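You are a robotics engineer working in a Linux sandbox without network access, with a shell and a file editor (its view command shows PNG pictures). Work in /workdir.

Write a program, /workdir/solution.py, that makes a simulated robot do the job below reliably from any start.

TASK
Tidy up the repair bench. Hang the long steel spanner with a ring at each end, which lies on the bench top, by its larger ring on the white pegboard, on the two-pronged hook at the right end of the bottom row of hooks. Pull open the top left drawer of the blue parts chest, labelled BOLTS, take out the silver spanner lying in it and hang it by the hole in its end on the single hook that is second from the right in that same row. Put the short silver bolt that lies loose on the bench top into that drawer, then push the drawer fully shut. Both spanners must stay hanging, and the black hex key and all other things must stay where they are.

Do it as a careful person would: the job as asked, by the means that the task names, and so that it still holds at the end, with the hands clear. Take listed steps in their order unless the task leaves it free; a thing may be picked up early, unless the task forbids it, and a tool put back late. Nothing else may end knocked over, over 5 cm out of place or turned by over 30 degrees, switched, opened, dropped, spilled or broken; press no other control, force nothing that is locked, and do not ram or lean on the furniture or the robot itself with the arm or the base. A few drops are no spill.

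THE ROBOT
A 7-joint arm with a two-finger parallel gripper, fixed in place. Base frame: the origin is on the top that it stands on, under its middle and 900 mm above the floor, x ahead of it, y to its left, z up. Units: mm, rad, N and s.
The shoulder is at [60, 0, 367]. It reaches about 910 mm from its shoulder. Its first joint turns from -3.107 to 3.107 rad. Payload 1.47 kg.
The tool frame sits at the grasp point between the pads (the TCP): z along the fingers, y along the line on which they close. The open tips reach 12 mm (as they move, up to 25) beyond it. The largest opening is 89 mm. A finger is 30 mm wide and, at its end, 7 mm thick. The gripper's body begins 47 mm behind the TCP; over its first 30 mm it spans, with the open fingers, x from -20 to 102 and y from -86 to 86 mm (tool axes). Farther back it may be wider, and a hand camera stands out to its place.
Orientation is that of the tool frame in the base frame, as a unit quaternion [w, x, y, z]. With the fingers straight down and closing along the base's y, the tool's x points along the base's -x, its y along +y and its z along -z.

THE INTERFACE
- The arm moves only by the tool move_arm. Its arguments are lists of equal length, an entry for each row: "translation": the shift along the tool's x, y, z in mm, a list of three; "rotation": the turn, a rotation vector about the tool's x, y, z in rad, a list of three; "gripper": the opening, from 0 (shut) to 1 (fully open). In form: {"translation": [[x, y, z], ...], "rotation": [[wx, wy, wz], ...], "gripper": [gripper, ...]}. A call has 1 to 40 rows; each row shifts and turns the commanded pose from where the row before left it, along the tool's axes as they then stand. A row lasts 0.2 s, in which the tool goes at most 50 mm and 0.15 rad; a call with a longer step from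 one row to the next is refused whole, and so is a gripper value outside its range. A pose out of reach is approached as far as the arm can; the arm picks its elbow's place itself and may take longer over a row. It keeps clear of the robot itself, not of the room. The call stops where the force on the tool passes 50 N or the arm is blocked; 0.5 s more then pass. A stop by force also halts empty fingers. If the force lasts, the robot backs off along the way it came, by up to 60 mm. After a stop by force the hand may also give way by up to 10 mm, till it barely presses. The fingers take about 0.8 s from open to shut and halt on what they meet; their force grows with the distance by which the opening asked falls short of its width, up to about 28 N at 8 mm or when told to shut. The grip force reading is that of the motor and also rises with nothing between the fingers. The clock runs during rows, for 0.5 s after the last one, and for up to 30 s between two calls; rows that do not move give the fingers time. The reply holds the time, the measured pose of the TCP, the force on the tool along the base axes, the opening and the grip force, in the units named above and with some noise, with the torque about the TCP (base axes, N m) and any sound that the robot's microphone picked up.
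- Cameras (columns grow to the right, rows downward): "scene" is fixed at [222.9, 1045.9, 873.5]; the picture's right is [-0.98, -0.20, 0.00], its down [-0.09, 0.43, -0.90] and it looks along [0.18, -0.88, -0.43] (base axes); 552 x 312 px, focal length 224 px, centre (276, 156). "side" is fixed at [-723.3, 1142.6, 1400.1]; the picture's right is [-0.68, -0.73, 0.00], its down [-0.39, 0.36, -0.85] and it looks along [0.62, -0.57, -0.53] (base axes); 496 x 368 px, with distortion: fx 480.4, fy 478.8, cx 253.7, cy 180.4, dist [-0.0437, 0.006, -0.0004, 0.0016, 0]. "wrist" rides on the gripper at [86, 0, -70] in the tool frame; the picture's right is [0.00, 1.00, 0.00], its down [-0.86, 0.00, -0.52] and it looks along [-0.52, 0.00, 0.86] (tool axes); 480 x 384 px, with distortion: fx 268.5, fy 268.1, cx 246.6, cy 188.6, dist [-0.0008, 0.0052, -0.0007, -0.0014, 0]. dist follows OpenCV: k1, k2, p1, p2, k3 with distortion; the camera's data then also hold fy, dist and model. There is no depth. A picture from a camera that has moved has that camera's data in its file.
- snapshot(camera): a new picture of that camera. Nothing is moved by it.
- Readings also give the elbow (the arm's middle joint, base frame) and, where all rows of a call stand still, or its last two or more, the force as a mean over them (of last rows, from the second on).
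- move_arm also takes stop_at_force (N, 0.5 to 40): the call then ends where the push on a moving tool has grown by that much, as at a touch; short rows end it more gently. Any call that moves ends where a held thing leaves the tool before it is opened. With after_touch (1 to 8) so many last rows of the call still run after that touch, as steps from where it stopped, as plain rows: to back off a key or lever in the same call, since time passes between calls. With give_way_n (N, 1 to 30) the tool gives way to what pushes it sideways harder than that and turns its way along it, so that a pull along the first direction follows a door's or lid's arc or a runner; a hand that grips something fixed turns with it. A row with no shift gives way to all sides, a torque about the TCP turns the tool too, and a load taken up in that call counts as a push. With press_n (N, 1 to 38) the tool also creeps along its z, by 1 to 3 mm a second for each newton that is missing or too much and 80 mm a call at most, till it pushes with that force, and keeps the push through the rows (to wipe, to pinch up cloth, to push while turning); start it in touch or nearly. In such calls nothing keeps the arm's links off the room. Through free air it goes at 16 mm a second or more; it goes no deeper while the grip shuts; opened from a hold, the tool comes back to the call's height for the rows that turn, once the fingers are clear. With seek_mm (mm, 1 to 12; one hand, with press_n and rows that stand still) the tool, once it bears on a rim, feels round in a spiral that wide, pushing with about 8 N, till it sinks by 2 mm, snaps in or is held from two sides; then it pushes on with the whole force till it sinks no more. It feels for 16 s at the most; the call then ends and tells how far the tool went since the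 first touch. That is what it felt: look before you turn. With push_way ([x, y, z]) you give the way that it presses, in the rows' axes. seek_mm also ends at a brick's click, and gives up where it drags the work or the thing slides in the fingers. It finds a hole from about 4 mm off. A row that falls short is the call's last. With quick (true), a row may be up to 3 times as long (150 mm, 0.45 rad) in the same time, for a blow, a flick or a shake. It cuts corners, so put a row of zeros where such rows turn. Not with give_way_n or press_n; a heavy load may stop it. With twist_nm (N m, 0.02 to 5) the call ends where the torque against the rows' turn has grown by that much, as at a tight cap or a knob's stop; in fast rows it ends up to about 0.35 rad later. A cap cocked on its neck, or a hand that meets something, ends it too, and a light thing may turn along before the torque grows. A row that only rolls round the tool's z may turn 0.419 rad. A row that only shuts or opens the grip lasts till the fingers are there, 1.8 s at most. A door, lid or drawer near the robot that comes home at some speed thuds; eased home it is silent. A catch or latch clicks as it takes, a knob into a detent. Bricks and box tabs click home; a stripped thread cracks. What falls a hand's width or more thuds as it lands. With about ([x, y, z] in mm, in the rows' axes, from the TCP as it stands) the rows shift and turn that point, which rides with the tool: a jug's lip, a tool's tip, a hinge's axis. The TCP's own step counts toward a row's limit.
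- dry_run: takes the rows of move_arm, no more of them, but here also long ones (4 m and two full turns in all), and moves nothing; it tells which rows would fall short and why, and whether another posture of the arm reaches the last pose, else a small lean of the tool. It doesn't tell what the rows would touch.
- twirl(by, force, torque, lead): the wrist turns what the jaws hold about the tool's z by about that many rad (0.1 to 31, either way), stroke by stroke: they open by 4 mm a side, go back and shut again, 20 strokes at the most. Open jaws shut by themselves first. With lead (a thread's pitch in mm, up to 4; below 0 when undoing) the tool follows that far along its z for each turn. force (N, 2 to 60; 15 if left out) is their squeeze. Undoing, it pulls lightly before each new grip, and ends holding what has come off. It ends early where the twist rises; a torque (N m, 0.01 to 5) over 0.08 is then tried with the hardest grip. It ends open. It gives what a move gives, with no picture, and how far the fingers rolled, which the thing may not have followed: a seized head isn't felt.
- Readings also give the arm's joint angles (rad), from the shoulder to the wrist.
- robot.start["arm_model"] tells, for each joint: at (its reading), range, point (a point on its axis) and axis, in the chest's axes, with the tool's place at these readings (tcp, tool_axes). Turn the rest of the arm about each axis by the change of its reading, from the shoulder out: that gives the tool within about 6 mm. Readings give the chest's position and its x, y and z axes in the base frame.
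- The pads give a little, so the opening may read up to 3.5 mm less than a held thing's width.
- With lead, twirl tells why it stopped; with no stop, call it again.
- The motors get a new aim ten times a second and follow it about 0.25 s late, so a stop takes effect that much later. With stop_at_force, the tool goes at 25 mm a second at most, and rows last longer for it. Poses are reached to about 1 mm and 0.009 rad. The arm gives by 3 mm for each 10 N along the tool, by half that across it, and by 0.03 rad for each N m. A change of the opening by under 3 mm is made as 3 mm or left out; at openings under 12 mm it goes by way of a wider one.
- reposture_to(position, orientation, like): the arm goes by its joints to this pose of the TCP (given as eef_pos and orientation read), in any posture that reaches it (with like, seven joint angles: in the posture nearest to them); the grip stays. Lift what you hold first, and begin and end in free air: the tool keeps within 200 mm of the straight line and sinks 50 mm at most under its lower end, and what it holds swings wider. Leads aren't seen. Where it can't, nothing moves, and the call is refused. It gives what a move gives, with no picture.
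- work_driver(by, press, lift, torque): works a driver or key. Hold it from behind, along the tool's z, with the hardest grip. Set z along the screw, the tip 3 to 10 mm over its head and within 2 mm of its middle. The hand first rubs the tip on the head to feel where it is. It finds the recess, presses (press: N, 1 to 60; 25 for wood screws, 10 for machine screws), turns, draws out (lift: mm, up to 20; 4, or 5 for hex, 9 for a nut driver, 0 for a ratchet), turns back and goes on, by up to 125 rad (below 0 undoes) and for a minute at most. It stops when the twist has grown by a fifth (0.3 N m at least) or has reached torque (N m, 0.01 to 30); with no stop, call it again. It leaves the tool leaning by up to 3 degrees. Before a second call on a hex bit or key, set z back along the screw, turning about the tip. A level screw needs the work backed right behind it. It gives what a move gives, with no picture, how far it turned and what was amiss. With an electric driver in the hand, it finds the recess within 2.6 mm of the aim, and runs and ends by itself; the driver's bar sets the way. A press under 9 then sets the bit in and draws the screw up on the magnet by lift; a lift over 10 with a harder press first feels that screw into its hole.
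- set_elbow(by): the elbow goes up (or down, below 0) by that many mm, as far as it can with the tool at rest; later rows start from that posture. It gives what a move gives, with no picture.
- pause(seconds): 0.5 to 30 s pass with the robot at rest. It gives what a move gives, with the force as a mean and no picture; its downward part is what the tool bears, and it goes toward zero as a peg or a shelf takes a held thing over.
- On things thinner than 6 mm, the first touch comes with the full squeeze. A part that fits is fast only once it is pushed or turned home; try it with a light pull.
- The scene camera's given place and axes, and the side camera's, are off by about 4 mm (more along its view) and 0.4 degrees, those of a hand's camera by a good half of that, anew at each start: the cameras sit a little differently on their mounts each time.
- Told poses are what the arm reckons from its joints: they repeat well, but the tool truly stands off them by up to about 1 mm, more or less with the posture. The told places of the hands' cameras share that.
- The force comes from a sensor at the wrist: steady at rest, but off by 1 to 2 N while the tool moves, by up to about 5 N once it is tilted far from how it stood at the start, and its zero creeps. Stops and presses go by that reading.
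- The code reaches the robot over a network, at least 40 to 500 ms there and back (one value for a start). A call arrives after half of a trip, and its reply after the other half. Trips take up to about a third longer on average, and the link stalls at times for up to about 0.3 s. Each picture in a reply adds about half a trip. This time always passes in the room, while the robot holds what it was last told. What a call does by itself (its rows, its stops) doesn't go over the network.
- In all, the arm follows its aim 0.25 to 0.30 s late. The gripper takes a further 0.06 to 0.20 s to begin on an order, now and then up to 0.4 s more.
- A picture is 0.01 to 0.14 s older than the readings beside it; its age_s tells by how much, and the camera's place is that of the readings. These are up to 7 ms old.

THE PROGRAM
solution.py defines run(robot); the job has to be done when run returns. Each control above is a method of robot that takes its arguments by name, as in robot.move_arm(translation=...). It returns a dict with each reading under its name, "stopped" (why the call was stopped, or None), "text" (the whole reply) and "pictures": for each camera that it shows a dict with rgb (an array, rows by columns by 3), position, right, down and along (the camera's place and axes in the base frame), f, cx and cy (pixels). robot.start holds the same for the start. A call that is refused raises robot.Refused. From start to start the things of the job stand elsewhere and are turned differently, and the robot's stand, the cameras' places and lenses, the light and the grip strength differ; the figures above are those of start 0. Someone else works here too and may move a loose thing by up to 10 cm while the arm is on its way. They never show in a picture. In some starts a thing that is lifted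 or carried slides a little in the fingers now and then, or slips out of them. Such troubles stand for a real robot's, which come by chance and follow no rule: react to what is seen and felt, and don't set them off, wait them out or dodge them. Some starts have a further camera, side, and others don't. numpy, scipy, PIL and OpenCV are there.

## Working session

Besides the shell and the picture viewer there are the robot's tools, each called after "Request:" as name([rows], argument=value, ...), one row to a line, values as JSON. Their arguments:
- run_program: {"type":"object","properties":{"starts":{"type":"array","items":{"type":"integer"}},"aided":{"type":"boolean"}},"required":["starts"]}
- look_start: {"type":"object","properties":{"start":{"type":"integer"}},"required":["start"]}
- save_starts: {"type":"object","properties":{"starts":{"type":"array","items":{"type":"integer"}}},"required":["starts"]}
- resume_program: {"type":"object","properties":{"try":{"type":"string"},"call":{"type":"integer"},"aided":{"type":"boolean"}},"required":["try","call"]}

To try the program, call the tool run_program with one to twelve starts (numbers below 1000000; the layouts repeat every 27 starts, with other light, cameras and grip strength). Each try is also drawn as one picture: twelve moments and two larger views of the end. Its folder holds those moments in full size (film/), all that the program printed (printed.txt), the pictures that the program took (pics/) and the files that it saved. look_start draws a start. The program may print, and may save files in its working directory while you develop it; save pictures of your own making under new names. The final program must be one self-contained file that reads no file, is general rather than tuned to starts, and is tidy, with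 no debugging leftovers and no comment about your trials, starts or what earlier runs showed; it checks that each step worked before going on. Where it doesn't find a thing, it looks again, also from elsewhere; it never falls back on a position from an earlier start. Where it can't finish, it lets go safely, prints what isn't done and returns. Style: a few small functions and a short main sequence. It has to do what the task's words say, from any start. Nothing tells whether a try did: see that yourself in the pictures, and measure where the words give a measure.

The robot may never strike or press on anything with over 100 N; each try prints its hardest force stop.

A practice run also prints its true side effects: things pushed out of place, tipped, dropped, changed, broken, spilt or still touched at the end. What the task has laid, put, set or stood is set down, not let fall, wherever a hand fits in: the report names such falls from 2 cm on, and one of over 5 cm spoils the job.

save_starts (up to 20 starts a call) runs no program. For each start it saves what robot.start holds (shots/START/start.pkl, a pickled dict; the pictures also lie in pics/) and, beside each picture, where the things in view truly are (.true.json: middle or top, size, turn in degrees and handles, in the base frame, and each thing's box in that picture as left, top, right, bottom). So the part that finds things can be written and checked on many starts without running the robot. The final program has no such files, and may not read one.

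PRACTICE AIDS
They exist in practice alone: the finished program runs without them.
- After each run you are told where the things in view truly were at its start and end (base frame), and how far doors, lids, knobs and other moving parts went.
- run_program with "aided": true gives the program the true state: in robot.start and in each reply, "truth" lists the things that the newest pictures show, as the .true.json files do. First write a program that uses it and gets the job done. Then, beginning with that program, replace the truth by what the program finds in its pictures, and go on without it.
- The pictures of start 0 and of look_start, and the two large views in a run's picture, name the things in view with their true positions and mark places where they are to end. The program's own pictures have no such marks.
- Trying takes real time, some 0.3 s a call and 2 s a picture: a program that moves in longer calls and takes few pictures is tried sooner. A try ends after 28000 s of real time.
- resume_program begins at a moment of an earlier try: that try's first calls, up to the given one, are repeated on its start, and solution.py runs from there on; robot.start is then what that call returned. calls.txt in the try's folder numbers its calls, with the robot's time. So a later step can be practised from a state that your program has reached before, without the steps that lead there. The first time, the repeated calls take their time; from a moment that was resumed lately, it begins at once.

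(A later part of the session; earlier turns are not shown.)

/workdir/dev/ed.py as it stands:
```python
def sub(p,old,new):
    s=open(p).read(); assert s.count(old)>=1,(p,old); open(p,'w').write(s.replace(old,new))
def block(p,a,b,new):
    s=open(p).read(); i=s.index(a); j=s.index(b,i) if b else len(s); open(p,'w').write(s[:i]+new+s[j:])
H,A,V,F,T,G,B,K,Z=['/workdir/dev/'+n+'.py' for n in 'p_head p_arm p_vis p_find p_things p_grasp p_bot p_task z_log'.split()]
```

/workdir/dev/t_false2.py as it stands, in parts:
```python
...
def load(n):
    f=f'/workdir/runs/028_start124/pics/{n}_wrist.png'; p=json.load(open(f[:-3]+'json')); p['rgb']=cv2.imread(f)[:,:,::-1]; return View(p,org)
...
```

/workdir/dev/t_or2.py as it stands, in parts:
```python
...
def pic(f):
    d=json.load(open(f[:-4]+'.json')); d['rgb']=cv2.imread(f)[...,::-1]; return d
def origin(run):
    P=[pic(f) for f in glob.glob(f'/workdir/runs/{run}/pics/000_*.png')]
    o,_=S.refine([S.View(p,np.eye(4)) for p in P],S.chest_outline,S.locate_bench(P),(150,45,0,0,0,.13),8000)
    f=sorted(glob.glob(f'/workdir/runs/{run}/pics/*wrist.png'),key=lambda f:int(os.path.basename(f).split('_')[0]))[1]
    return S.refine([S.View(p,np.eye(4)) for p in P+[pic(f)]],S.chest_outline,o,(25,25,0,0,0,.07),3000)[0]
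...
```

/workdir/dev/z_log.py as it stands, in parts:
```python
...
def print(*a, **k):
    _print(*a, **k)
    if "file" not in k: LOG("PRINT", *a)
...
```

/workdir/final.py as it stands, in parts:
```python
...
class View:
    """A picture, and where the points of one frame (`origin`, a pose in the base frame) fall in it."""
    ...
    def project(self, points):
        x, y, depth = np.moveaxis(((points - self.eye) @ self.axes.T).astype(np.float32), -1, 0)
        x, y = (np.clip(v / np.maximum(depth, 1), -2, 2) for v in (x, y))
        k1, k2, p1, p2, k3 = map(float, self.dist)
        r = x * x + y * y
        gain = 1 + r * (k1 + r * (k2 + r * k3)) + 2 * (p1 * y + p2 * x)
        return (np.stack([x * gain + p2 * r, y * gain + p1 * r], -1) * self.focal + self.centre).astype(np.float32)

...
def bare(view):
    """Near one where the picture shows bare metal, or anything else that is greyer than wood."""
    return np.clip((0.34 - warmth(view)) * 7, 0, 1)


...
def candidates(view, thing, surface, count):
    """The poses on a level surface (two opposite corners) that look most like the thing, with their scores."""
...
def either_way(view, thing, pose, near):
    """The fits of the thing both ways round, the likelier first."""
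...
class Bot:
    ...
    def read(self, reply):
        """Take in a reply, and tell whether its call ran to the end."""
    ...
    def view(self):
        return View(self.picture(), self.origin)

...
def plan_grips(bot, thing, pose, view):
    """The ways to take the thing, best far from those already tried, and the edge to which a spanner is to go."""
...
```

View /workdir/v/a.png

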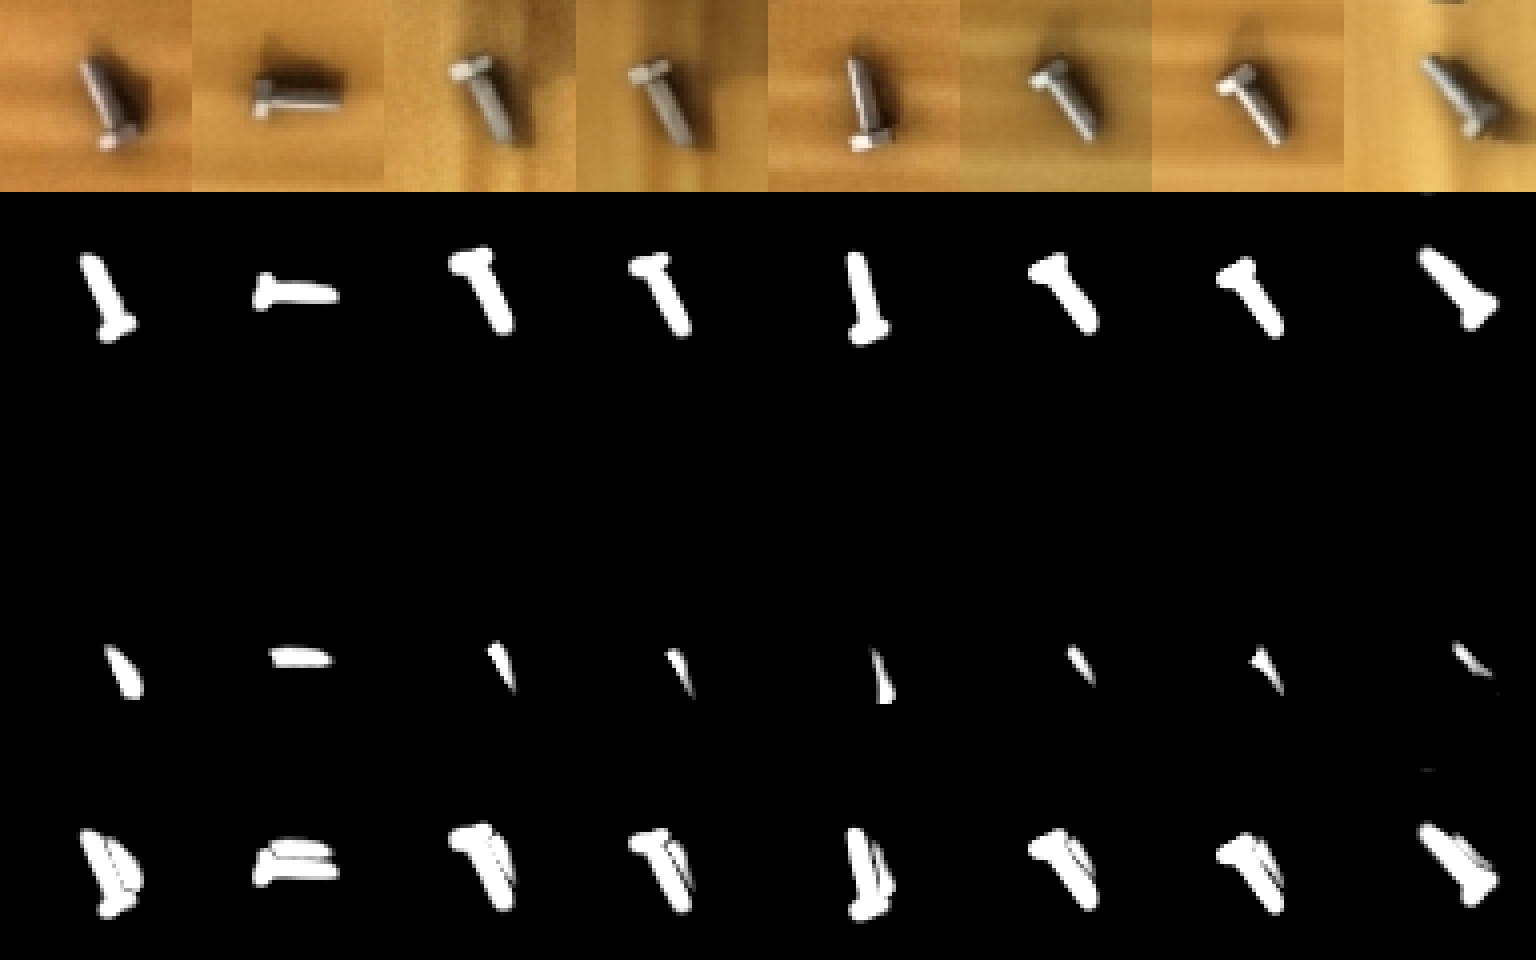

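```bash
cd /workdir; ls; ls dev; cat build.sh; diff dev/bak039/final.py final.py
```

```text
__pycache__
build.sh
dev
final.py
mont.py
pics
runs
shots
solution.py
start0
summ.py
v
bak013
bak016
bak019
bak020
bak027
bak029
bak037
bak039
boltfit.py
boltlean.py
boltset.pkl
boltset.py
corners.pkl
cov2.sh
covb.py
cover.py
crops.py
drift.py
ed.py
ex1.py
ex2.py
ex3.py
ex4.py
ex5.py
ex_lib.py
ex_lib2.py
expo.py
expo_runs.pkl
lg.py
mkres.sh
offl.py
old029.py
p_arm.py
p_bot.py
p_find.py
p_grasp.py
p_head.py
p_task.py
p_things.py
p_vis.py
rep.py
rep2.py
ringcheck.py
rings.pkl
rings5.pkl
sc.py
sf.py
sheet.py
showfits.py
sim.py
simdbg.py
simdbg2.py
simdbg3.py
simdbg4.py
sims.sh
simsbg.sh
t_bolt.npy
t_bolt.py
t_bolt2.py
t_bolt3.py
t_bolt3_0.65_1.5_0.npy
t_bolt3_0.8_1.0_0.npy
t_bolt3_0.8_1.5_0.npy
t_bolt3_0.8_1.5_1.npy
t_cal.py
t_calls.py
t_col.py
t_com.py
t_corner.py
t_dr.py
t_dr2.py
t_dr3.py
t_edge.py
t_edge2.py
t_false.py
t_false2.py
t_false3.py
t_flip.py
t_flip2.py
t_frame.py
t_frame2.py
t_frame3.py
t_g4.py
t_grasp.py
t_grasp2.py
t_grasp3.py
t_holds.py
t_hook.py
t_label.py
t_label2.py
t_lean.py
t_nw.py
t_or.py
t_or2.py
t_or3.py
t_or4.py
t_plan.py
t_plan2.py
t_rep.py
t_rep2.py
t_rep3.py
t_rep4.py
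t_rep5.py
t_rep6.py
t_ring0.py
t_ring1.py
t_ring2.py
t_ring3.py
t_ring4.py
t_ring5.py
t_ring6.py
t_stow.py
t_things.py
t_things2.py
t_top.py
t_wall.py
util.py
wall.py
z_log.py
z_resume.py
cd /workdir/dev
cat p_head.py p_arm.py p_vis.py p_find.py p_things.py p_grasp.py p_bot.py p_task.py > ../final.py
if [ "$1" = final ]; then cp ../final.py ../solution.py; else cat ../final.py z_log.py > ../solution.py; fi
cd ..; python -c "import solution" && wc -l final.py
367c367
<     """Near one where the picture shows anything but wood."""
---
>     """Near one where the picture shows bare metal, or anything else that is greyer than wood."""
370a371,379
> def wooden(view):
>     """One where the picture shows the bench's wood, and zero on whatever is greyer, redder or much darker."""
>     red, green, blue = cv2.split(cv2.GaussianBlur(view.rgb, (0, 0), 0.8))
>     grey, hue = bare(view), (red - green) / (np.abs(red - blue) + 15)
>     usual = grey < grey.min() + 0.5
>     redder, darker = (hue - np.median(hue[usual]) - 0.08) * 20, (0.4 - red / (np.median(red[usual]) + 1)) * 10
>     return 1 - np.maximum.reduce([grey, redder, darker]).clip(0, 1)
> 
> 
540c549
<     """A function that tells for which share of some points the view shows something else lying on the bench."""
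---
>     """A function that tells at or just over which share of a grid's points the view shows some other thing."""
542,543c551,557
<     free = cv2.polylines(cv2.fillPoly(1 - bare(view) * (not on_chest(pose)), outline, 1), outline, True, 1, 5)
<     return lambda ground, xs, ys: 1 - view.sample(free, place(ground, np.dstack(np.meshgrid(xs, ys, [0])))).mean()
---
>     free = cv2.polylines(cv2.fillPoly(np.maximum(wooden(view), on_chest(pose)), outline, 1), outline, True, 1, 5)
> 
>     def share(ground, xs, ys):
>         points = place(ground, np.dstack(np.meshgrid(xs, ys, [0])))
>         return 1 - np.minimum(view.sample(free, points), view.sample(free, points + 16 * UP)).mean()
> 
>     return share
830a845
>         self.tried = []  # the tool poses of the grips that came to nothing since a thing was last taken
966c981
< OVER_BENCH = [((-113, -150, 0), 480, BENCH_TOP), ((-60, -260, 0), 380, BENCH_TOP), ((-60, -70, 0), 380, BENCH_TOP),
---
> OVER_BENCH = [((-113, -150, 0), 480, BENCH_TOP), ((-50, -320, 0), 400, BENCH_TOP), ((-60, -70, 0), 380, BENCH_TOP),
1052c1067
<     bot.thing, bot.held, bot.taken = thing, held, held
---
>     bot.thing, bot.held, bot.taken, bot.tried = thing, held, held, []
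1055,1056c1070,1071
< def plan_grips(bot, thing, pose, view, tried):
<     """The ways to take the thing, best far from the tool poses `tried`, and the edge to which a spanner is to go."""
---
> def plan_grips(bot, thing, pose, view):
>     """The ways to take the thing, best far from those already tried, and the edge to which a spanner is to go."""
1061c1076
<         merit = grip.merit - sum(max(0, 30 - np.linalg.norm((grip.tool - tool)[:2, 3])) for tool in tried)
---
>         merit = grip.merit - sum(max(0, 30 - np.linalg.norm((grip.tool - tool)[:2, 3])) for tool in bot.tried)
1078c1093
<     misses, tried = [], []
---
>     misses = []
1083c1098
<         grips, edge = plan_grips(bot, thing, pose, view, tried)
---
>         grips, edge = plan_grips(bot, thing, pose, view)
1086c1101
<             tried.append(grip.tool)
---
>             bot.tried.append(grip.tool)
1363,1367c1378,1379
<     view, xs, ys = bot.view(), np.arange(-400, 200, 4.0), np.arange(-380, 60, 4.0)
<     rgb = flat_map(view, cv2.GaussianBlur(view.rgb, (0, 0), 1), 0, xs, ys)
<     tint, points = rgb / (rgb.sum(-1, keepdims=True) + 30), np.dstack(np.meshgrid(xs, ys, [0]))
<     wood = np.abs(tint - np.median(tint[tint[..., 0] > 0.4], axis=0)).sum(-1) < 0.1
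<     free = np.pad(wood & (box_distance(points + KNOB * UP, bot.boxes) > 0), 1)
---
>     view, points = bot.view(), np.dstack(np.meshgrid(np.arange(-400, 200, 4.0), np.arange(-380, 60, 4.0), [0]))
>     free = np.pad((view.sample(wooden(view), points) > 0.5) & (box_distance(points + KNOB * UP, bot.boxes) > 0), 1)
```

```bash
cd /workdir; cat dev/t_or4.py; echo ------; cat dev/t_or2.py; echo ------; cat dev/t_or3.py; echo -----; cat dev/p_grasp.py
```

```text
import sys
exec(open('/workdir/dev/t_or2.py').read().split('tiles=[]')[0])
# bolt's true start place (base frame) from the run reports
B={'037_start133':(673,-40),'038_start142':(347,389),'037_start129':(222,-93),'039_start156':(222,-93),'039_start148':(460,389),'039_start155':(592,0),'037_start128':(592,0),'038_start139':(149,-173)}
cols=[]
for run,b in B.items():
    fs=sorted(glob.glob(f'/workdir/runs/{run}/pics/*wrist.png'),key=lambda f:int(os.path.basename(f).split('_')[0]))
    J=[json.load(open(f[:-4]+'.json')) for f in fs]
    k=max(i for i,p in enumerate(J) if p['position'][2]>650 and abs(p['along'][2])<0.6)+1
    v=S.View(pic(fs[k]),np.eye(4)); x,y=np.int32(v.project(np.array([*b,9.])))
    red,green,blue=cv2.split(cv2.GaussianBlur(v.rgb,(0,0),.8)); grey=S.bare(v); hue=(red-green)/(np.abs(red-blue)+15); u=grey<.5
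    g=lambda m: cv2.cvtColor(np.uint8(np.clip(m,0,1)*255),cv2.COLOR_GRAY2BGR)
    ims=[np.uint8(v.rgb[...,::-1]),g(grey),g((hue-np.median(hue[u])-.08)*20),g((.4-red/np.median(red[u]))*10),g(1-S.wooden(v))]
    cols.append(np.vstack([cv2.resize(i[y-24:y+24,x-24:x+24],None,fx=4,fy=4,interpolation=cv2.INTER_NEAREST) for i in ims]))
cv2.imwrite('/workdir/v/a.png',np.hstack(cols))
------
import sys,glob,json,cv2,numpy as np,os,importlib.util,pickle,types
sys.path.insert(0,'/workdir')
import final as S
sp=importlib.util.spec_from_file_location('old','/workdir/dev/bak039/final.py'); O=importlib.util.module_from_spec(sp); sp.loader.exec_module(O)
def pic(f):
    d=json.load(open(f[:-4]+'.json')); d['rgb']=cv2.imread(f)[...,::-1]; return d
def origin(run):
    P=[pic(f) for f in glob.glob(f'/workdir/runs/{run}/pics/000_*.png')]
    o,_=S.refine([S.View(p,np.eye(4)) for p in P],S.chest_outline,S.locate_bench(P),(150,45,0,0,0,.13),8000)
    f=sorted(glob.glob(f'/workdir/runs/{run}/pics/*wrist.png'),key=lambda f:int(os.path.basename(f).split('_')[0]))[1]
    return S.refine([S.View(p,np.eye(4)) for p in P+[pic(f)]],S.chest_outline,o,(25,25,0,0,0,.07),3000)[0]
tiles=[]
for run,n in [a.split(':') for a in sys.argv[1:]]:
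    o=origin(run); d=pic(f'/workdir/runs/{run}/pics/{n}_wrist.png'); v=S.View(d,o); im=d['rgb'][...,::-1].copy()
    rough,_=S.candidates(v,S.RING_SPANNER,S.BENCH_TOP,1)[0]; pose=S.either_way(v,S.RING_SPANNER,rough,7)[0][0]
    for M,col,extra in ((O,(0,0,255),([],)),(S,(0,255,0),())):
        bot=types.SimpleNamespace(boxes=S.ROOM,drawer=0,origin=o,tried=[])
        grips,edge=M.plan_grips(bot,M.RING_SPANNER,pose,v,*extra); grips=sorted(grips,key=lambda g:-g.merit); g=grips[0]
        print(run,n,M.__name__,'edge',edge.point[0],edge.height,[(round(g.merit),round(-(np.linalg.inv(pose)@g.tool)[0,3]),g.opening) for g in grips[:4]])
        for s in (1,-1):
            c=S.place(g.tool,[(x,s*y,S.tip_depth(g.opening)) for x,y in ((-15,g.opening/2),(15,g.opening/2),(15,g.opening/2+7),(-15,g.opening/2+7))])
            cv2.polylines(im,[np.int32(v.project(c))],True,col,1)
    pts=np.dstack(np.meshgrid(np.arange(-400,200,4.),np.arange(-380,60,4.),[0]))
    free=np.pad((v.sample(S.wooden(v),pts)>.5)&(S.box_distance(pts+S.KNOB*S.UP,S.ROOM)>0),1)
    p=pts.reshape(-1,3)[S.ndimage.distance_transform_edt(free)[1:-1,1:-1].argmax()]; cv2.circle(im,tuple(np.int32(v.project(p)).tolist()),5,(255,0,0),2)
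    tiles.append(np.vstack([im,cv2.cvtColor(np.uint8(S.wooden(v)*255),cv2.COLOR_GRAY2BGR)]))
cv2.imwrite('/workdir/v/a.png',cv2.resize(np.hstack(tiles),None,fx=.8,fy=.8,interpolation=cv2.INTER_AREA))
------
import sys
exec(open('/workdir/dev/t_or2.py').read().split('tiles=[]')[0])
for run in sorted(glob.glob('/workdir/runs/03[789]*'))[int(sys.argv[1])::2]:
    run=os.path.basename(run); o=origin(run); out=[]
    fs=sorted(glob.glob(f'/workdir/runs/{run}/pics/*wrist.png'),key=lambda f:int(os.path.basename(f).split('_')[0]))[:70]
    high=[f for f in fs[2:] if (lambda v: 430<v.eye[2]<490 and v.axes[2,2]<-.8 and v.eye[0]<60)(S.View(pic(f),o))]
    for name,f in (('RING_SPANNER',high[0]),('BOLT',high[-1])):
        v=S.View(pic(f),o); T=getattr(S,name)
        fits=[S.either_way(v,T,r,7)[0] for r,l in S.candidates(v,T,S.BENCH_TOP,3) if l>.8]
        fits=[p for p,s in fits if s>.45]
        if not fits: continue
        for M,extra in ((O,([],)),(S,())):
            bot=types.SimpleNamespace(boxes=S.ROOM+[S.OPEN_DRAWER]*(name=='BOLT'),drawer=120*(name=='BOLT'),origin=o,tried=[])
            grips,edge=M.plan_grips(bot,getattr(M,name),fits[0],v,*extra)
            g=max(grips,key=lambda g:g.merit) if grips else None
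            out.append(f"{name[0]} {edge.point[0]} m{g.merit:.0f} at{-(np.linalg.inv(fits[0])@g.tool)[0,3]:.0f} o{g.opening}" if g else 'none')
    print(run[4:],*out,sep=' | ',flush=True)
-----


# ---------------------------------------------------------------- grasps

# A way to straddle a thing, close on its `width` and go `onward`. A stroke closes only so far, on its way to an `end`.
Grip = collections.namedtuple("Grip", "merit tool opening width end onward", defaults=(None, None, ()))

# A thing that is out of reach is dragged toward an open place. The hand's roll and lean for that, in degrees.
OPEN_BENCH, OPEN_CHEST_TOP = np.array([-30, -220, 0]), np.array([110, 45, CHEST[2]])
DRAG_SLANTS = (0, 20), (0, 35), (90, 35), (-90, 35), (180, 35), (180, 50)
COMPASS = np.array([heading(yaw) for yaw in np.radians(range(0, 360, 45))])

# A spanner that lies flat can only be nipped with the finger tips. To be held firmly, it is laid with its ring so far
# out over an edge, and taken again so far from its ring.
OVERHANG, DEEP_HOLD = 61, 38

# A point on an edge, the way out over it, the height at which a spanner is brought, and the hand's way to free air.
Edge = collections.namedtuple("Edge", "point outward height away")
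CHEST_EDGE = Edge((0, 25, CHEST[2]), -RIGHT, 10, (-130, -100, 60))
BENCH_EDGES = [Edge((x, BENCH[0][1] - 4, 0), -IN, height, (0, 140, 60))
               for x in range(-210, 211, 15) for height in (35, 140)]


def tip_depth(opening):
    """How far the finger tips reach beyond the TCP: they swing out as they close."""
    return np.sqrt(55 ** 2 - (opening / 2 - 9) ** 2) - 30


@functools.cache
def hand_points(opening):
    """Points along the outer edges of the fingers, their links, the gripper's body and the camera."""
    y, tip, swing = opening / 2, tip_depth(opening), np.arcsin((opening / 2 - 9) / 55) + 0.463
    knuckle = 35 + 55.5 * np.sin(swing), 55.5 * np.cos(swing) - 91
    lines = [[(15, y, tip), (15, y + 7, tip), (15, y + 7, tip - 36), (15, y, tip - 60)],
             [(7, y + 14, tip - 10), (7, y + 16, tip - 41), (7, y + 34, tip - 59),
              (7, *knuckle), (7, 50, knuckle[1] - 24)]]
    lines += [np.multiply(line, (-1, 1, 1)) for line in lines]
    lines += [[(-20, 0, -47), (-20, 43, -47), (-14, 50, -50), (20, 50, -50), (27, 43, -47), (27, 0, -47)],
              [(-20, 45, -47), (-27, 45, -110)], [(27, 45, -47), (32, 45, -110)],
              [(-30, 20, -83), (-56, 20, -83), (-56, 20, -120)],
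              [(40, 6, -120), (74, 14, -78), (97, 14, -63), (110, 14, -84)]]
    side = np.concatenate([polyline(line, 6)[:, 0] for line in lines] + [[line[-1] for line in lines]])
    return np.r_[side, side * [1, -1, 1]]


def pinch(point, yaw, lean, opening):
    """The tool pose that has the finger tips just over the ground on both sides of a point on it.

    The tool's x points to `yaw`, and the hand leans by `lean` toward its camera.
    """
    way, slope = heading(yaw), np.tan(abs(lean))
    tool = frame(point + UP, -UP * np.cos(lean) - way * np.sin(lean), way)
    corner = np.copysign(15, lean), 0, tip_depth(opening)
    ahead = np.copysign(min(30, 5 / (slope + 1e-9)) - 5 * slope, lean) / 2
    return moved(tool, way * ahead - tool[:3, :3] @ corner)


def backed(tool, distance):
    return moved(tool, -distance * tool[:3, 2])


def gaps(poses, points, boxes):
    """For each pose, how far the points that ride with it keep from the boxes."""
    poses = np.float32(poses)
    points = np.float32(points) @ poses[:, :3, :3].transpose(0, 2, 1) + poses[:, None, :3, 3]
    return box_distance(points, np.float32(boxes)).min(1)


def path_gap(poses, points, boxes):
    return gaps([p for a, b in zip(poses, poses[1:]) for p in between(a, b, 7, 0.07)], points, boxes).min()


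def roomy(grips, boxes, least, count):
    """The best of the grips that leave the hand room to come in along its axis."""
    kept = []
    for grip in sorted(grips, key=lambda grip: -grip.merit):
        if len(kept) >= count and grip.merit + 10 < kept[count - 1].merit:
            break
        if gaps([grip.tool], hand_points(grip.opening), boxes)[0] > least:
            gap = path_gap([backed(grip.tool, 100), grip.tool], hand_points(grip.opening), boxes)
            if gap > least:
                kept = sorted(kept + [grip._replace(merit=grip.merit + min(gap, 10))], key=lambda grip: -grip.merit)
    return kept[:count]


def pinches(thing, pose, spares, leans):
    """Grips at the thing's holds, but none in which the pads could catch on a wider part of it."""
    def snags(grip):
        x, y, z = place(np.linalg.inv(grip.tool) @ pose, thing.loops[0]).T
        return ((np.abs(x) < 19.5) & (np.abs(y) > grip.width / 2 + 3) & (z < tip_depth(grip.width) + 4.5)).any()

    ways = itertools.product(thing.holds, yaw_of(pose) + np.array([0, np.pi]), spares, np.radians(leans))
    grips = [Grip(merit + 0.2 * spare - 20 * abs(lean),
                  pinch(thing.under(pose, along), yaw + turn, lean, width + spare), width + spare, width)
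             for (along, turn, width, merit), yaw, spare, lean in ways]
    return [grip for grip in grips if not snags(grip)]


def drags(thing, pose, shift):
    """Strokes that press on a thing with the lowest edge of the shut finger tips, and draw it along."""
    options = []
    for along, way, (roll, lean) in itertools.product((0, -0.4, 0.4), COMPASS, np.radians(DRAG_SLANTS)):
        top = place(pose, thing.middle + (along * thing.reach, 0, 2))
        tool = frame(top, -UP * np.cos(lean) - way * np.sin(lean), way) @ frame((0, 0, 0), UP, heading(roll))
        tool = moved(tool, -tool[:3, :3] @ (heading(-roll) * (15, 7, 0) + tip_depth(0) * UP))
        options.append(Grip(5 * way @ unit(shift) - 15 * abs(along) - 5 * lean - 80, tool, 0, 0, moved(tool, shift)))
    return options


def way_into_open(thing, pose, cluttered, boxes):
    """The shift that brings a thing nearer to the open middle of the top it lies on, and not onto anything else."""
    ground = frame(thing.under(pose, -thing.middle[0]), UP, pose[:3, 0])
    goal = (OPEN_CHEST_TOP if on_chest(pose) else OPEN_BENCH) - ground[:3, 3]
    along, across = np.arange(-1, 1, 0.03) * thing.reach, np.arange(-20, 21, 3)

    def cost(shift):
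        path = [moved(pose, shift / 4), moved(pose, shift)]
        crossed = sum(cluttered(moved(ground, shift * share), along, across) for share in (0.4, 0.7, 1, 1.2))
        return np.linalg.norm(goal - shift) + 300 * crossed + 5 * max(0, 10 - path_gap(path, thing.loops[0], boxes))

    return min([*35 * COMPASS, *70 * COMPASS], key=cost)


def open_grips(thing, pose, cluttered, origin, boxes):
    """Grips on a thing that lies in the open and, for want of those, drags; all clear of what is beside it."""
    def clear(grips):
        for grip in grips:
            ground = place(grip.tool, (0, 0, tip_depth(grip.opening))) * (1, 1, 0) + thing.under(pose, 0) * UP
            beside = cluttered(frame(ground, UP, grip.tool[:3, 0]), np.arange(-18, 19, 2),
                               np.outer((1, -1), np.arange(-6, 12) + grip.opening / 2))
            gap = path_gap(origin @ [backed(grip.tool, 100), grip.tool], hand_points(grip.opening), STAND)
            if gap > 2 and box_distance(ground - 10 * UP, ROOM) < -7:
                yield grip._replace(merit=grip.merit - 200 * beside - max(0, 25 - gap) / 2)

    grips = [grip for lean in range(-36, 37, 12)
             for grip in roomy(clear(pinches(thing, pose, (20, 10), [lean])), boxes, 3, 6)]
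    return grips + roomy(clear(drags(thing, pose, way_into_open(thing, pose, cluttered, boxes))), boxes, 3, 40)


def twists(thing, pose):
    """Strokes that straddle a spanner slantwise and close part way, which turns it onto the drawer's diagonal."""
    yaw, options = yaw_of(pose), []
    for opening, lean in itertools.product((40, 52, 64, 76, 88), np.radians(range(-40, 41, 4))):
        slope, angles = np.tan(abs(lean)) + 1e-9, np.radians(np.arange(75))
        passage = opening * np.cos(angles) - min(30, 8 / slope + 8 * slope) * np.sin(angles)
        skew = angles[passage > thing.width + 9].max()
        for turn, flip, offset in itertools.product((skew, -skew), (0, np.pi), (14, 20, 26)):
            ring, way = heading(yaw + turn), yaw + turn + flip
            spare = np.arcsin(abs(ring[1])) - 0.82
            narrow = round((thing.width + 30 * np.sin(spare)) / np.cos(spare) + 3.5)
            offset = -offset * np.sign(ring[1])
            if spare > 0 and narrow < opening:
                first = pinch(thing.under(pose, -thing.middle[0] - offset), way, lean, opening)
                last = pinch(DRAWER_MOUTH + (offset * ring[0], 4, 0), way, 0, narrow)
                merit = -6 * abs(lean) - 0.2 * abs(abs(offset) - 20)
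                options.append(Grip(merit - 30, first, opening, narrow, last))
    return options


def drawer_grips(thing, pose):
    """Grips on a spanner in the drawer and, for want of those, strokes that move it to a better place."""
    strokes, depth = twists(thing, pose), place(pose, thing.middle)[1] - DRAWER_MOUTH[1]
    if depth > 10:
        strokes += drags(thing, pose, -depth * IN)
    return (roomy(pinches(thing, pose, [13], range(-24, 25, 4)), DRAWER_WALLS, 4.5, 16)
            + (roomy(strokes, DRAWER_WALLS, 4.5, 6) or roomy(strokes, DRAWER_WALLS, 2, 6)))


def sweep(first, stroke):
    """The poses of a stroke, which keep the finger tips level while the fingers close. Shut ones press down."""
    poses = between(first, stroke.end, apart(first, stroke.end) / 24, 0.03)
    tips = [place(pose, hand_points(round(opening)))[:, 2].min()
            for pose, opening in zip([first] + poses, np.linspace(stroke.opening, stroke.width, len(poses) + 1))]
    return [moved(pose, UP * (tips[0] - tip + (0.5 if stroke.width else -4))) for pose, tip in zip(poses, tips[1:])]


def way_out_of_drawer(thing, held, tool):
    """Tool poses that lift the held thing and turn it across the drawer, under the opening."""
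    yaw = yaw_of(tool @ held)
    across = np.pi * np.round(yaw / np.pi)
    body, paths = place(held, thing.loops[0]), []
    for slant, lift, share in itertools.product((0.2, 0.35), (8, 20, 32), (0, 0.15, 0.35)):
        way = heading(across + np.clip(yaw - across, -slant, slant))
        last = frame(DRAWER_MOUTH + 50 * UP - thing.middle[0] * way, UP, way) @ np.linalg.inv(held)
        lifted = moved(tool, lift * UP + share * (last - tool)[:3, 3] * [1, 1, 0])
        paths.append([tool, lifted, last, moved(last, 45 * UP)])
    return max(paths, key=lambda path: min(path_gap(path, hand_points(thing.width), DRAWER_WALLS) - 3,
                                           path_gap(path, body, DRAWER_WALLS)))[:-1]


def hovering(thing, pose, edge):
    """Poses that take a spanner low over a top till it is just over the edge. It is turned where it cannot fall off."""
    last = frame(edge.point + OVERHANG * edge.outward + (thing.rest + 7) * UP, UP, edge.outward)
    inside = moved(last, -85 * edge.outward)
    turned = moved(inside, (edge.height - 7) * UP)
    lifted = moved(pose, UP * (turned - pose)[2, 3])
    return [lifted, moved(lifted, place(turned, thing.middle) - place(lifted, thing.middle)), turned, inside, last]


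def free_edge(thing, pose, cluttered, origin):
    """The place on the bench's edge to which a spanner is best brought."""
    def cost(edge):
        path, body = hovering(thing, pose, edge), thing.loops[0]
        gap = min(path_gap(path, body, ON_BENCH), path_gap(origin @ path, body, STAND))
        beside = cluttered(moved(np.eye(4), edge.point), np.arange(-36, 37, 3), np.arange(15, 220, 3))
        return abs(edge.point[0] - OPEN_BENCH[0]) + edge.height + 4000 * beside + 20 * max(0, 25 - gap)

    return min(BENCH_EDGES, key=cost)


def way_to_edge(thing, held, tool, edge):
    """The tool poses that take the held spanner to the edge, and then two that take the hand to free air."""
    path = way_out_of_drawer(thing, held, tool) if in_drawer(tool @ held) else [tool]
    path = path[1:] + list(hovering(thing, path[-1] @ held, edge) @ np.linalg.inv(held))
    return path + [backed(path[-1], 35), moved(backed(path[-1], 35), edge.away)]


def deep_grip(pose, edge, lean):
    """Tool poses that bring the middle of the pads from free air to a spanner's end that stands out over the edge."""
    way = pose[:3, 0]
    tool = backed(frame(place(pose, (-DEEP_HOLD, 0, 0)), -UP * np.cos(lean) - way * np.sin(lean), way), 7)
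    above = moved(backed(tool, 35), 20 * UP - 15 * edge.outward)
    return [moved(above, edge.away), above, backed(tool, 35), tool]
```

```bash
cd /workdir; cp dev/bak039/final.py solution.py; sed -n 360,382p final.py; sed -n 540,560p final.py; python dev/t_or2.py 039_start152:045 039_start152:063 039_start154:085
```

```text
def warmth(view):
    """High on wood, near zero on grey and below zero on blue."""
    red, _, blue = cv2.split(cv2.GaussianBlur(view.rgb, (0, 0), 0.8))
    return (red - blue) / (red + blue + 15)


def bare(view):
    """Near one where the picture shows bare metal, or anything else that is greyer than wood."""
    return np.clip((0.34 - warmth(view)) * 7, 0, 1)


def wooden(view):
    """One where the picture shows the bench's wood, and zero on whatever is greyer, redder or much darker."""
    red, green, blue = cv2.split(cv2.GaussianBlur(view.rgb, (0, 0), 0.8))
    grey, hue = bare(view), (red - green) / (np.abs(red - blue) + 15)
    usual = grey < grey.min() + 0.5
    redder, darker = (hue - np.median(hue[usual]) - 0.08) * 20, (0.4 - red / (np.median(red[usual]) + 1)) * 10
    return 1 - np.maximum.reduce([grey, redder, darker]).clip(0, 1)


def locate_bench(pictures):
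    """The rough pose of the chest's front left foot, from where its blue top and the wooden bench top show."""
    cell, grid = 15, np.arange(-1500, 1501, 15.0)
    mirrored(circle(0, 10.6, 4, 0, 135), [(-10, 7.3, 2), (-20, 6.3, 2), (-40, 5.8, 2), (-70, 6.2, 2), (-100, 6.8, 2),
                                          (-120, 7.5, 2), (-133, 9, 2)], circle(-149, 14.8, 2, 42, 140)),
    circle(0, 7, 4)])
BOLT = Bolt((-1, 0, -0.1), 9, [(24, 0, 9, 0), (27, 0, 9, -3), (30, 0, 9, -8), (15, np.pi / 2, 37, -10)],
            mirrored([(3.2, 8.4, 3), (-3.2, 8.4, 3), (-3.2, 4.1, 0), (-33.5, 4.1, -4)]), 0.8)
STANDING_BOLT = Bolt(UP, 3.1, [(0, turn, 18, 0) for turn in np.radians((30, 90, 150))], HEXAGON, 0.5)


def clutter(view, thing, pose):
    """A function that tells at or just over which share of a grid's points the view shows some other thing."""
    outline = [np.int32(view.project(place(pose, thing.loops[0])))]
    free = cv2.polylines(cv2.fillPoly(np.maximum(wooden(view), on_chest(pose)), outline, 1), outline, True, 1, 5)

    def share(ground, xs, ys):
        points = place(ground, np.dstack(np.meshgrid(xs, ys, [0])))
        return 1 - np.minimum(view.sample(free, points), view.sample(free, points + 16 * UP)).mean()

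    return share


def candidates(view, thing, surface, count):
039_start152 045 old edge -30 35 [(14, 80, 32), (14, 80, 32), (12, 66, 32), (12, 66, 32)]
039_start152 045 final edge -30 35 [(9, 52, 32), (9, 52, 32), (9, 38, 32), (9, 38, 32)]
039_start152 063 old edge -30 35 [(14, 80, 32), (14, 80, 32), (12, 66, 32), (12, 66, 32)]
039_start152 063 final edge -30 35 [(9, 38, 32), (9, 38, 32), (9, 122, 32), (9, 122, 32)]
039_start154 085 old edge -30 35 [(14, 80, 32), (14, 80, 32), (12, 66, 32), (12, 66, 32)]
039_start154 085 final edge -30 35 [(10, 108, 32), (10, 108, 32), (10, 80, 22), (10, 80, 22)]
```

View /workdir/v/a.png

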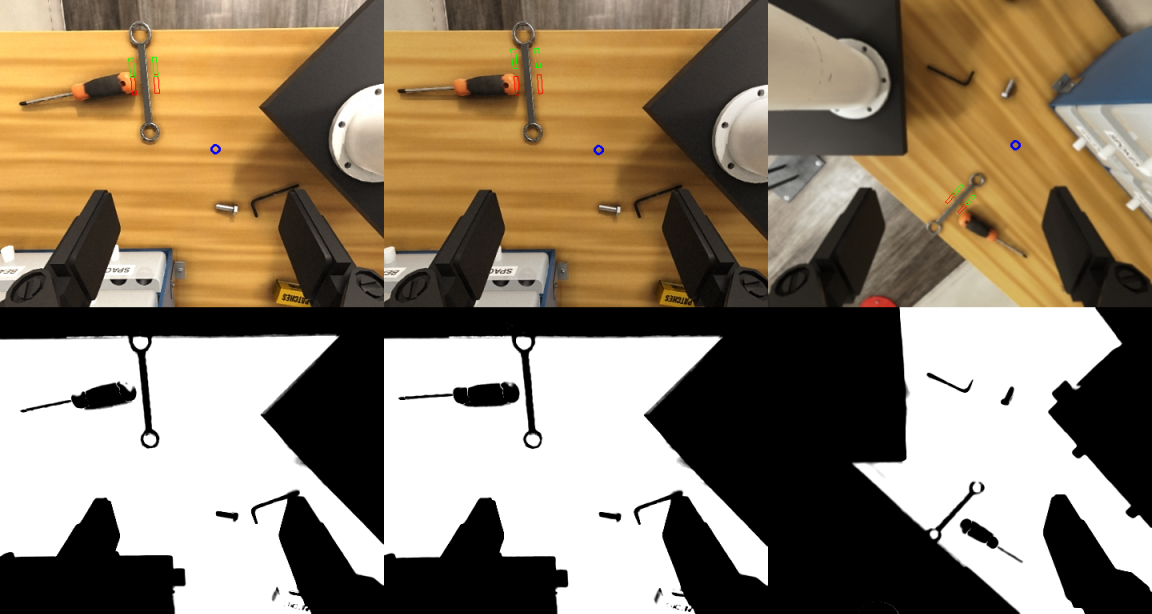

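```bash
cd /workdir; cat > /tmp/e.py <<'E'
exec(open('/workdir/dev/ed.py').read())
import glob
p=[f for f in glob.glob('/workdir/dev/p_*.py') if 'def wooden' in open(f).read()][0]
sub(p,'''    """One where the picture shows the bench's wood, and zero on whatever is greyer, redder or much darker."""
    red, green, blue = cv2.split(cv2.GaussianBlur(view.rgb, (0, 0), 0.8))
    grey, hue = bare(view), (red - green) / (np.abs(red - blue) + 15)
    usual = grey < grey.min() + 0.5
    redder, darker = (hue - np.median(hue[usual]) - 0.08) * 20, (0.4 - red / (np.median(red[usual]) + 1)) * 10
    return 1 - np.maximum.reduce([grey, redder, darker]).clip(0, 1)
''','''    """One where the picture shows the bench's wood, and zero on whatever is greyer or redder."""
    red, green, blue = cv2.split(cv2.GaussianBlur(view.rgb, (0, 0), 0.8))
    grey, hue = bare(view), (red - green) / (np.abs(red - blue) + 15)
    redder = (hue - np.median(hue[grey < grey.min() + 0.5]) - 0.08) * 20
    return 1 - np.maximum(grey, redder).clip(0, 1)
''')
E
python /tmp/e.py; sh build.sh final; cp dev/bak039/final.py solution.py; python dev/t_or2.py 039_start152:045 039_start152:063 039_start154:085
```

```text
1425 final.py
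039_start152 045 old edge -30 35 [(14, 80, 32), (14, 80, 32), (12, 66, 32), (12, 66, 32)]
039_start152 045 final edge -30 35 [(9, 52, 32), (9, 52, 32), (9, 38, 32), (9, 38, 32)]
039_start152 063 old edge -30 35 [(14, 80, 32), (14, 80, 32), (12, 66, 32), (12, 66, 32)]
039_start152 063 final edge -30 35 [(9, 38, 32), (9, 38, 32), (9, 122, 32), (9, 122, 32)]
039_start154 085 old edge -30 35 [(14, 80, 32), (14, 80, 32), (12, 66, 32), (12, 66, 32)]
039_start154 085 final edge -30 35 [(10, 108, 32), (10, 108, 32), (10, 80, 22), (10, 80, 22)]
```

View /workdir/v/a.png

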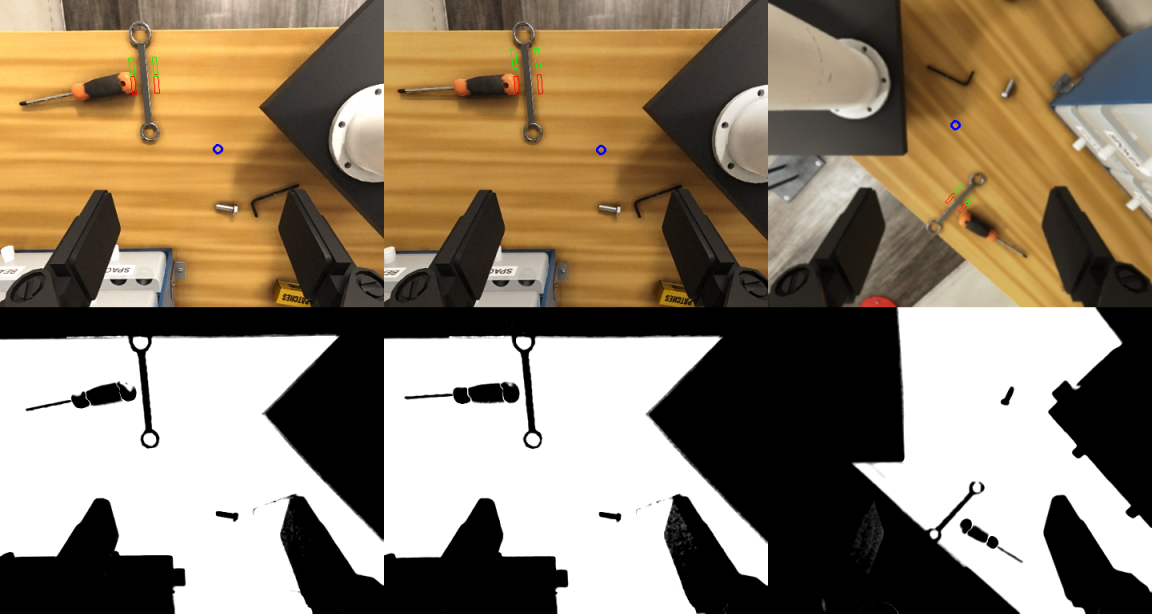

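```bash
cd /workdir; cat > dev/t_or5.py <<'E'
import sys
exec(open('/workdir/dev/t_or2.py').read().split('tiles=[]')[0])
B={'037_start133':(673,-40),'038_start142':(347,389),'037_start129':(222,-93),'039_start156':(222,-93),'039_start148':(460,389),'039_start155':(592,0),'037_start128':(592,0),'038_start139':(149,-173)}
cols=[]
def rel(v):
    red=cv2.GaussianBlur(v.rgb,(0,0),.8)[...,0]; grey=S.bare(v); return red/(np.median(red[grey<.5])+1),grey
for run,b in B.items():
    fs=sorted(glob.glob(f'/workdir/runs/{run}/pics/*wrist.png'),key=lambda f:int(os.path.basename(f).split('_')[0]))
    J=[json.load(open(f[:-4]+'.json')) for f in fs]
    k=max(i for i,p in enumerate(J) if p['position'][2]>650 and abs(p['along'][2])<0.6)+1
    v=S.View(pic(fs[k]),np.eye(4)); x,y=np.int32(v.project(np.array([*b,9.])))
    r,g=rel(v); c=(slice(y-18,y+18),slice(x-18,x+18))
    m=g[c]<.5
    print(run,'shadow',np.round(np.sort(r[c][m])[[0,5,10,20,40]],2))
for f,(x,y) in (('039_start154/pics/085',(228,92)),('039_start152/pics/045',(340,245)),('039_start152/pics/063',(340,245))):
    v=S.View(pic(f'/workdir/runs/{f}_wrist.png'),np.eye(4)); r,g=rel(v); c=(slice(y-18,y+18),slice(x-28,x+18))
    print(f,'key',np.round(np.sort(r[c].ravel())[[0,5,10,20,40,80]],2))
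E
python dev/t_or5.py
```

```text
037_start133 shadow [0.19 0.2  0.21 0.24 0.3 ]
038_start142 shadow [0.23 0.23 0.25 0.25 0.31]
037_start129 shadow [0.22 0.24 0.27 0.3  0.37]
039_start156 shadow [0.27 0.29 0.3  0.33 0.38]
039_start148 shadow [0.21 0.26 0.28 0.32 0.37]
039_start155 shadow [0.28 0.29 0.31 0.34 0.41]
037_start128 shadow [0.25 0.28 0.3  0.33 0.38]
038_start139 shadow [0.29 0.31 0.33 0.35 0.4 ]
039_start154/pics/085 key [0.17 0.18 0.19 0.21 0.22 0.25]
039_start152/pics/045 key [0.13 0.14 0.15 0.16 0.17 0.18]
039_start152/pics/063 key [0.11 0.13 0.13 0.14 0.15 0.17]
```

```bash
cd /workdir; cat > /tmp/e.py <<'E'
exec(open('/workdir/dev/ed.py').read())
import glob
p=[f for f in glob.glob('/workdir/dev/p_*.py') if 'def wooden' in open(f).read()][0]
sub(p,'''    """One where the picture shows the bench's wood, and zero on whatever is greyer or redder."""
    red, green, blue = cv2.split(cv2.GaussianBlur(view.rgb, (0, 0), 0.8))
    grey, hue = bare(view), (red - green) / (np.abs(red - blue) + 15)
    redder = (hue - np.median(hue[grey < grey.min() + 0.5]) - 0.08) * 20
    return 1 - np.maximum(grey, redder).clip(0, 1)
''','''    """One where the picture shows the bench's wood, and zero on whatever is greyer, redder or much darker."""
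    red, green, blue = cv2.split(cv2.GaussianBlur(view.rgb, (0, 0), 0.8))
    grey, hue = bare(view), (red - green) / (np.abs(red - blue) + 15)
    usual = grey < grey.min() + 0.5
    redder, darker = (hue - np.median(hue[usual]) - 0.08) * 20, (0.4 - red / (np.median(red[usual]) + 1)) * 10
    return 1 - np.maximum.reduce([grey, redder, darker]).clip(0, 1)
''')
p=[f for f in glob.glob('/workdir/dev/p_*.py') if 'def clutter' in open(f).read()][0]
sub(p,'outline, True, 1, 5)','outline, True, 1, 9)')
E
python /tmp/e.py; sh build.sh final; cp dev/bak039/final.py solution.py; python dev/t_or2.py 039_start152:045 039_start152:063 039_start154:085
cat > dev/t_or6.py <<'E'
import sys
exec(open('/workdir/dev/t_or2.py').read().split('tiles=[]')[0])
for run in sys.argv[1:]:
    o=origin(run); out=[]
    fs=sorted(glob.glob(f'/workdir/runs/{run}/pics/*wrist.png'),key=lambda f:int(os.path.basename(f).split('_')[0]))[:70]
    high=[f for f in fs[2:] if (lambda v: 430<v.eye[2]<490 and v.axes[2,2]<-.8 and v.eye[0]<60)(S.View(pic(f),o))]
    for name,f in (('BOLT',high[-1]),):
        v=S.View(pic(f),o); T=getattr(S,name)
        fits=[S.either_way(v,T,r,7)[0] for r,l in S.candidates(v,T,S.BENCH_TOP,3) if l>.8]
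        fits=[p for p,s in fits if s>.45]
        if not fits: continue
        for M,extra in ((O,([],)),(S,())):
            bot=types.SimpleNamespace(boxes=S.ROOM+[S.OPEN_DRAWER]*(name=='BOLT'),drawer=120*(name=='BOLT'),origin=o,tried=[])
            grips,edge=M.plan_grips(bot,getattr(M,name),fits[0],v,*extra)
            g=max(grips,key=lambda g:g.merit) if grips else None
            out.append(f"{name[0]} {edge.point[0]} m{g.merit:.0f} at{-(np.linalg.inv(fits[0])@g.tool)[0,3]:.0f} o{g.opening}" if g else 'none')
    print(run[4:],*out,sep=' | ',flush=True)
E
(python dev/t_or6.py 037_start133 038_start142 037_start129 039_start156 & python dev/t_or6.py 039_start148 039_start155 037_start128 038_start139; wait)
```

```text
1426 final.py
039_start152 045 old edge -30 35 [(14, 80, 32), (14, 80, 32), (12, 66, 32), (12, 66, 32)]
039_start152 045 final edge -30 35 [(9, 52, 32), (9, 52, 32), (9, 38, 32), (9, 38, 32)]
039_start152 063 old edge -30 35 [(14, 80, 32), (14, 80, 32), (12, 66, 32), (12, 66, 32)]
039_start152 063 final edge -30 35 [(9, 38, 32), (9, 38, 32), (9, 122, 32), (9, 122, 32)]
039_start154 085 old edge -30 35 [(14, 80, 32), (14, 80, 32), (12, 66, 32), (12, 66, 32)]
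039_start154 085 final edge -30 35 [(10, 108, 32), (10, 108, 32), (10, 80, 22), (10, 80, 22)]
start148 | B 0 m-21 at24 o29 | B 0 m-21 at24 o29
start133 | B 0 m-21 at24 o29 | B 0 m-25 at24 o29
start142 | B 0 m-21 at24 o29 | B 0 m-21 at24 o29
start155 | B 0 m-21 at24 o29 | B 0 m-21 at24 o29
start129 | B 0 m-21 at24 o29 | B 0 m-21 at24 o29
start128 | B 0 m-21 at24 o29 | B 0 m-21 at24 o29
start139 | B 0 m-54 at15 o57 | B 0 m-50 at22 o19
start156 | B 0 m-30 at24 o29 | B 0 m-30 at24 o29
```

```bash
cd /workdir; sh build.sh; awk 'length>120' final.py | wc -l; python -m pyflakes final.py 2>/dev/null
```

```text
1426 final.py
0
```

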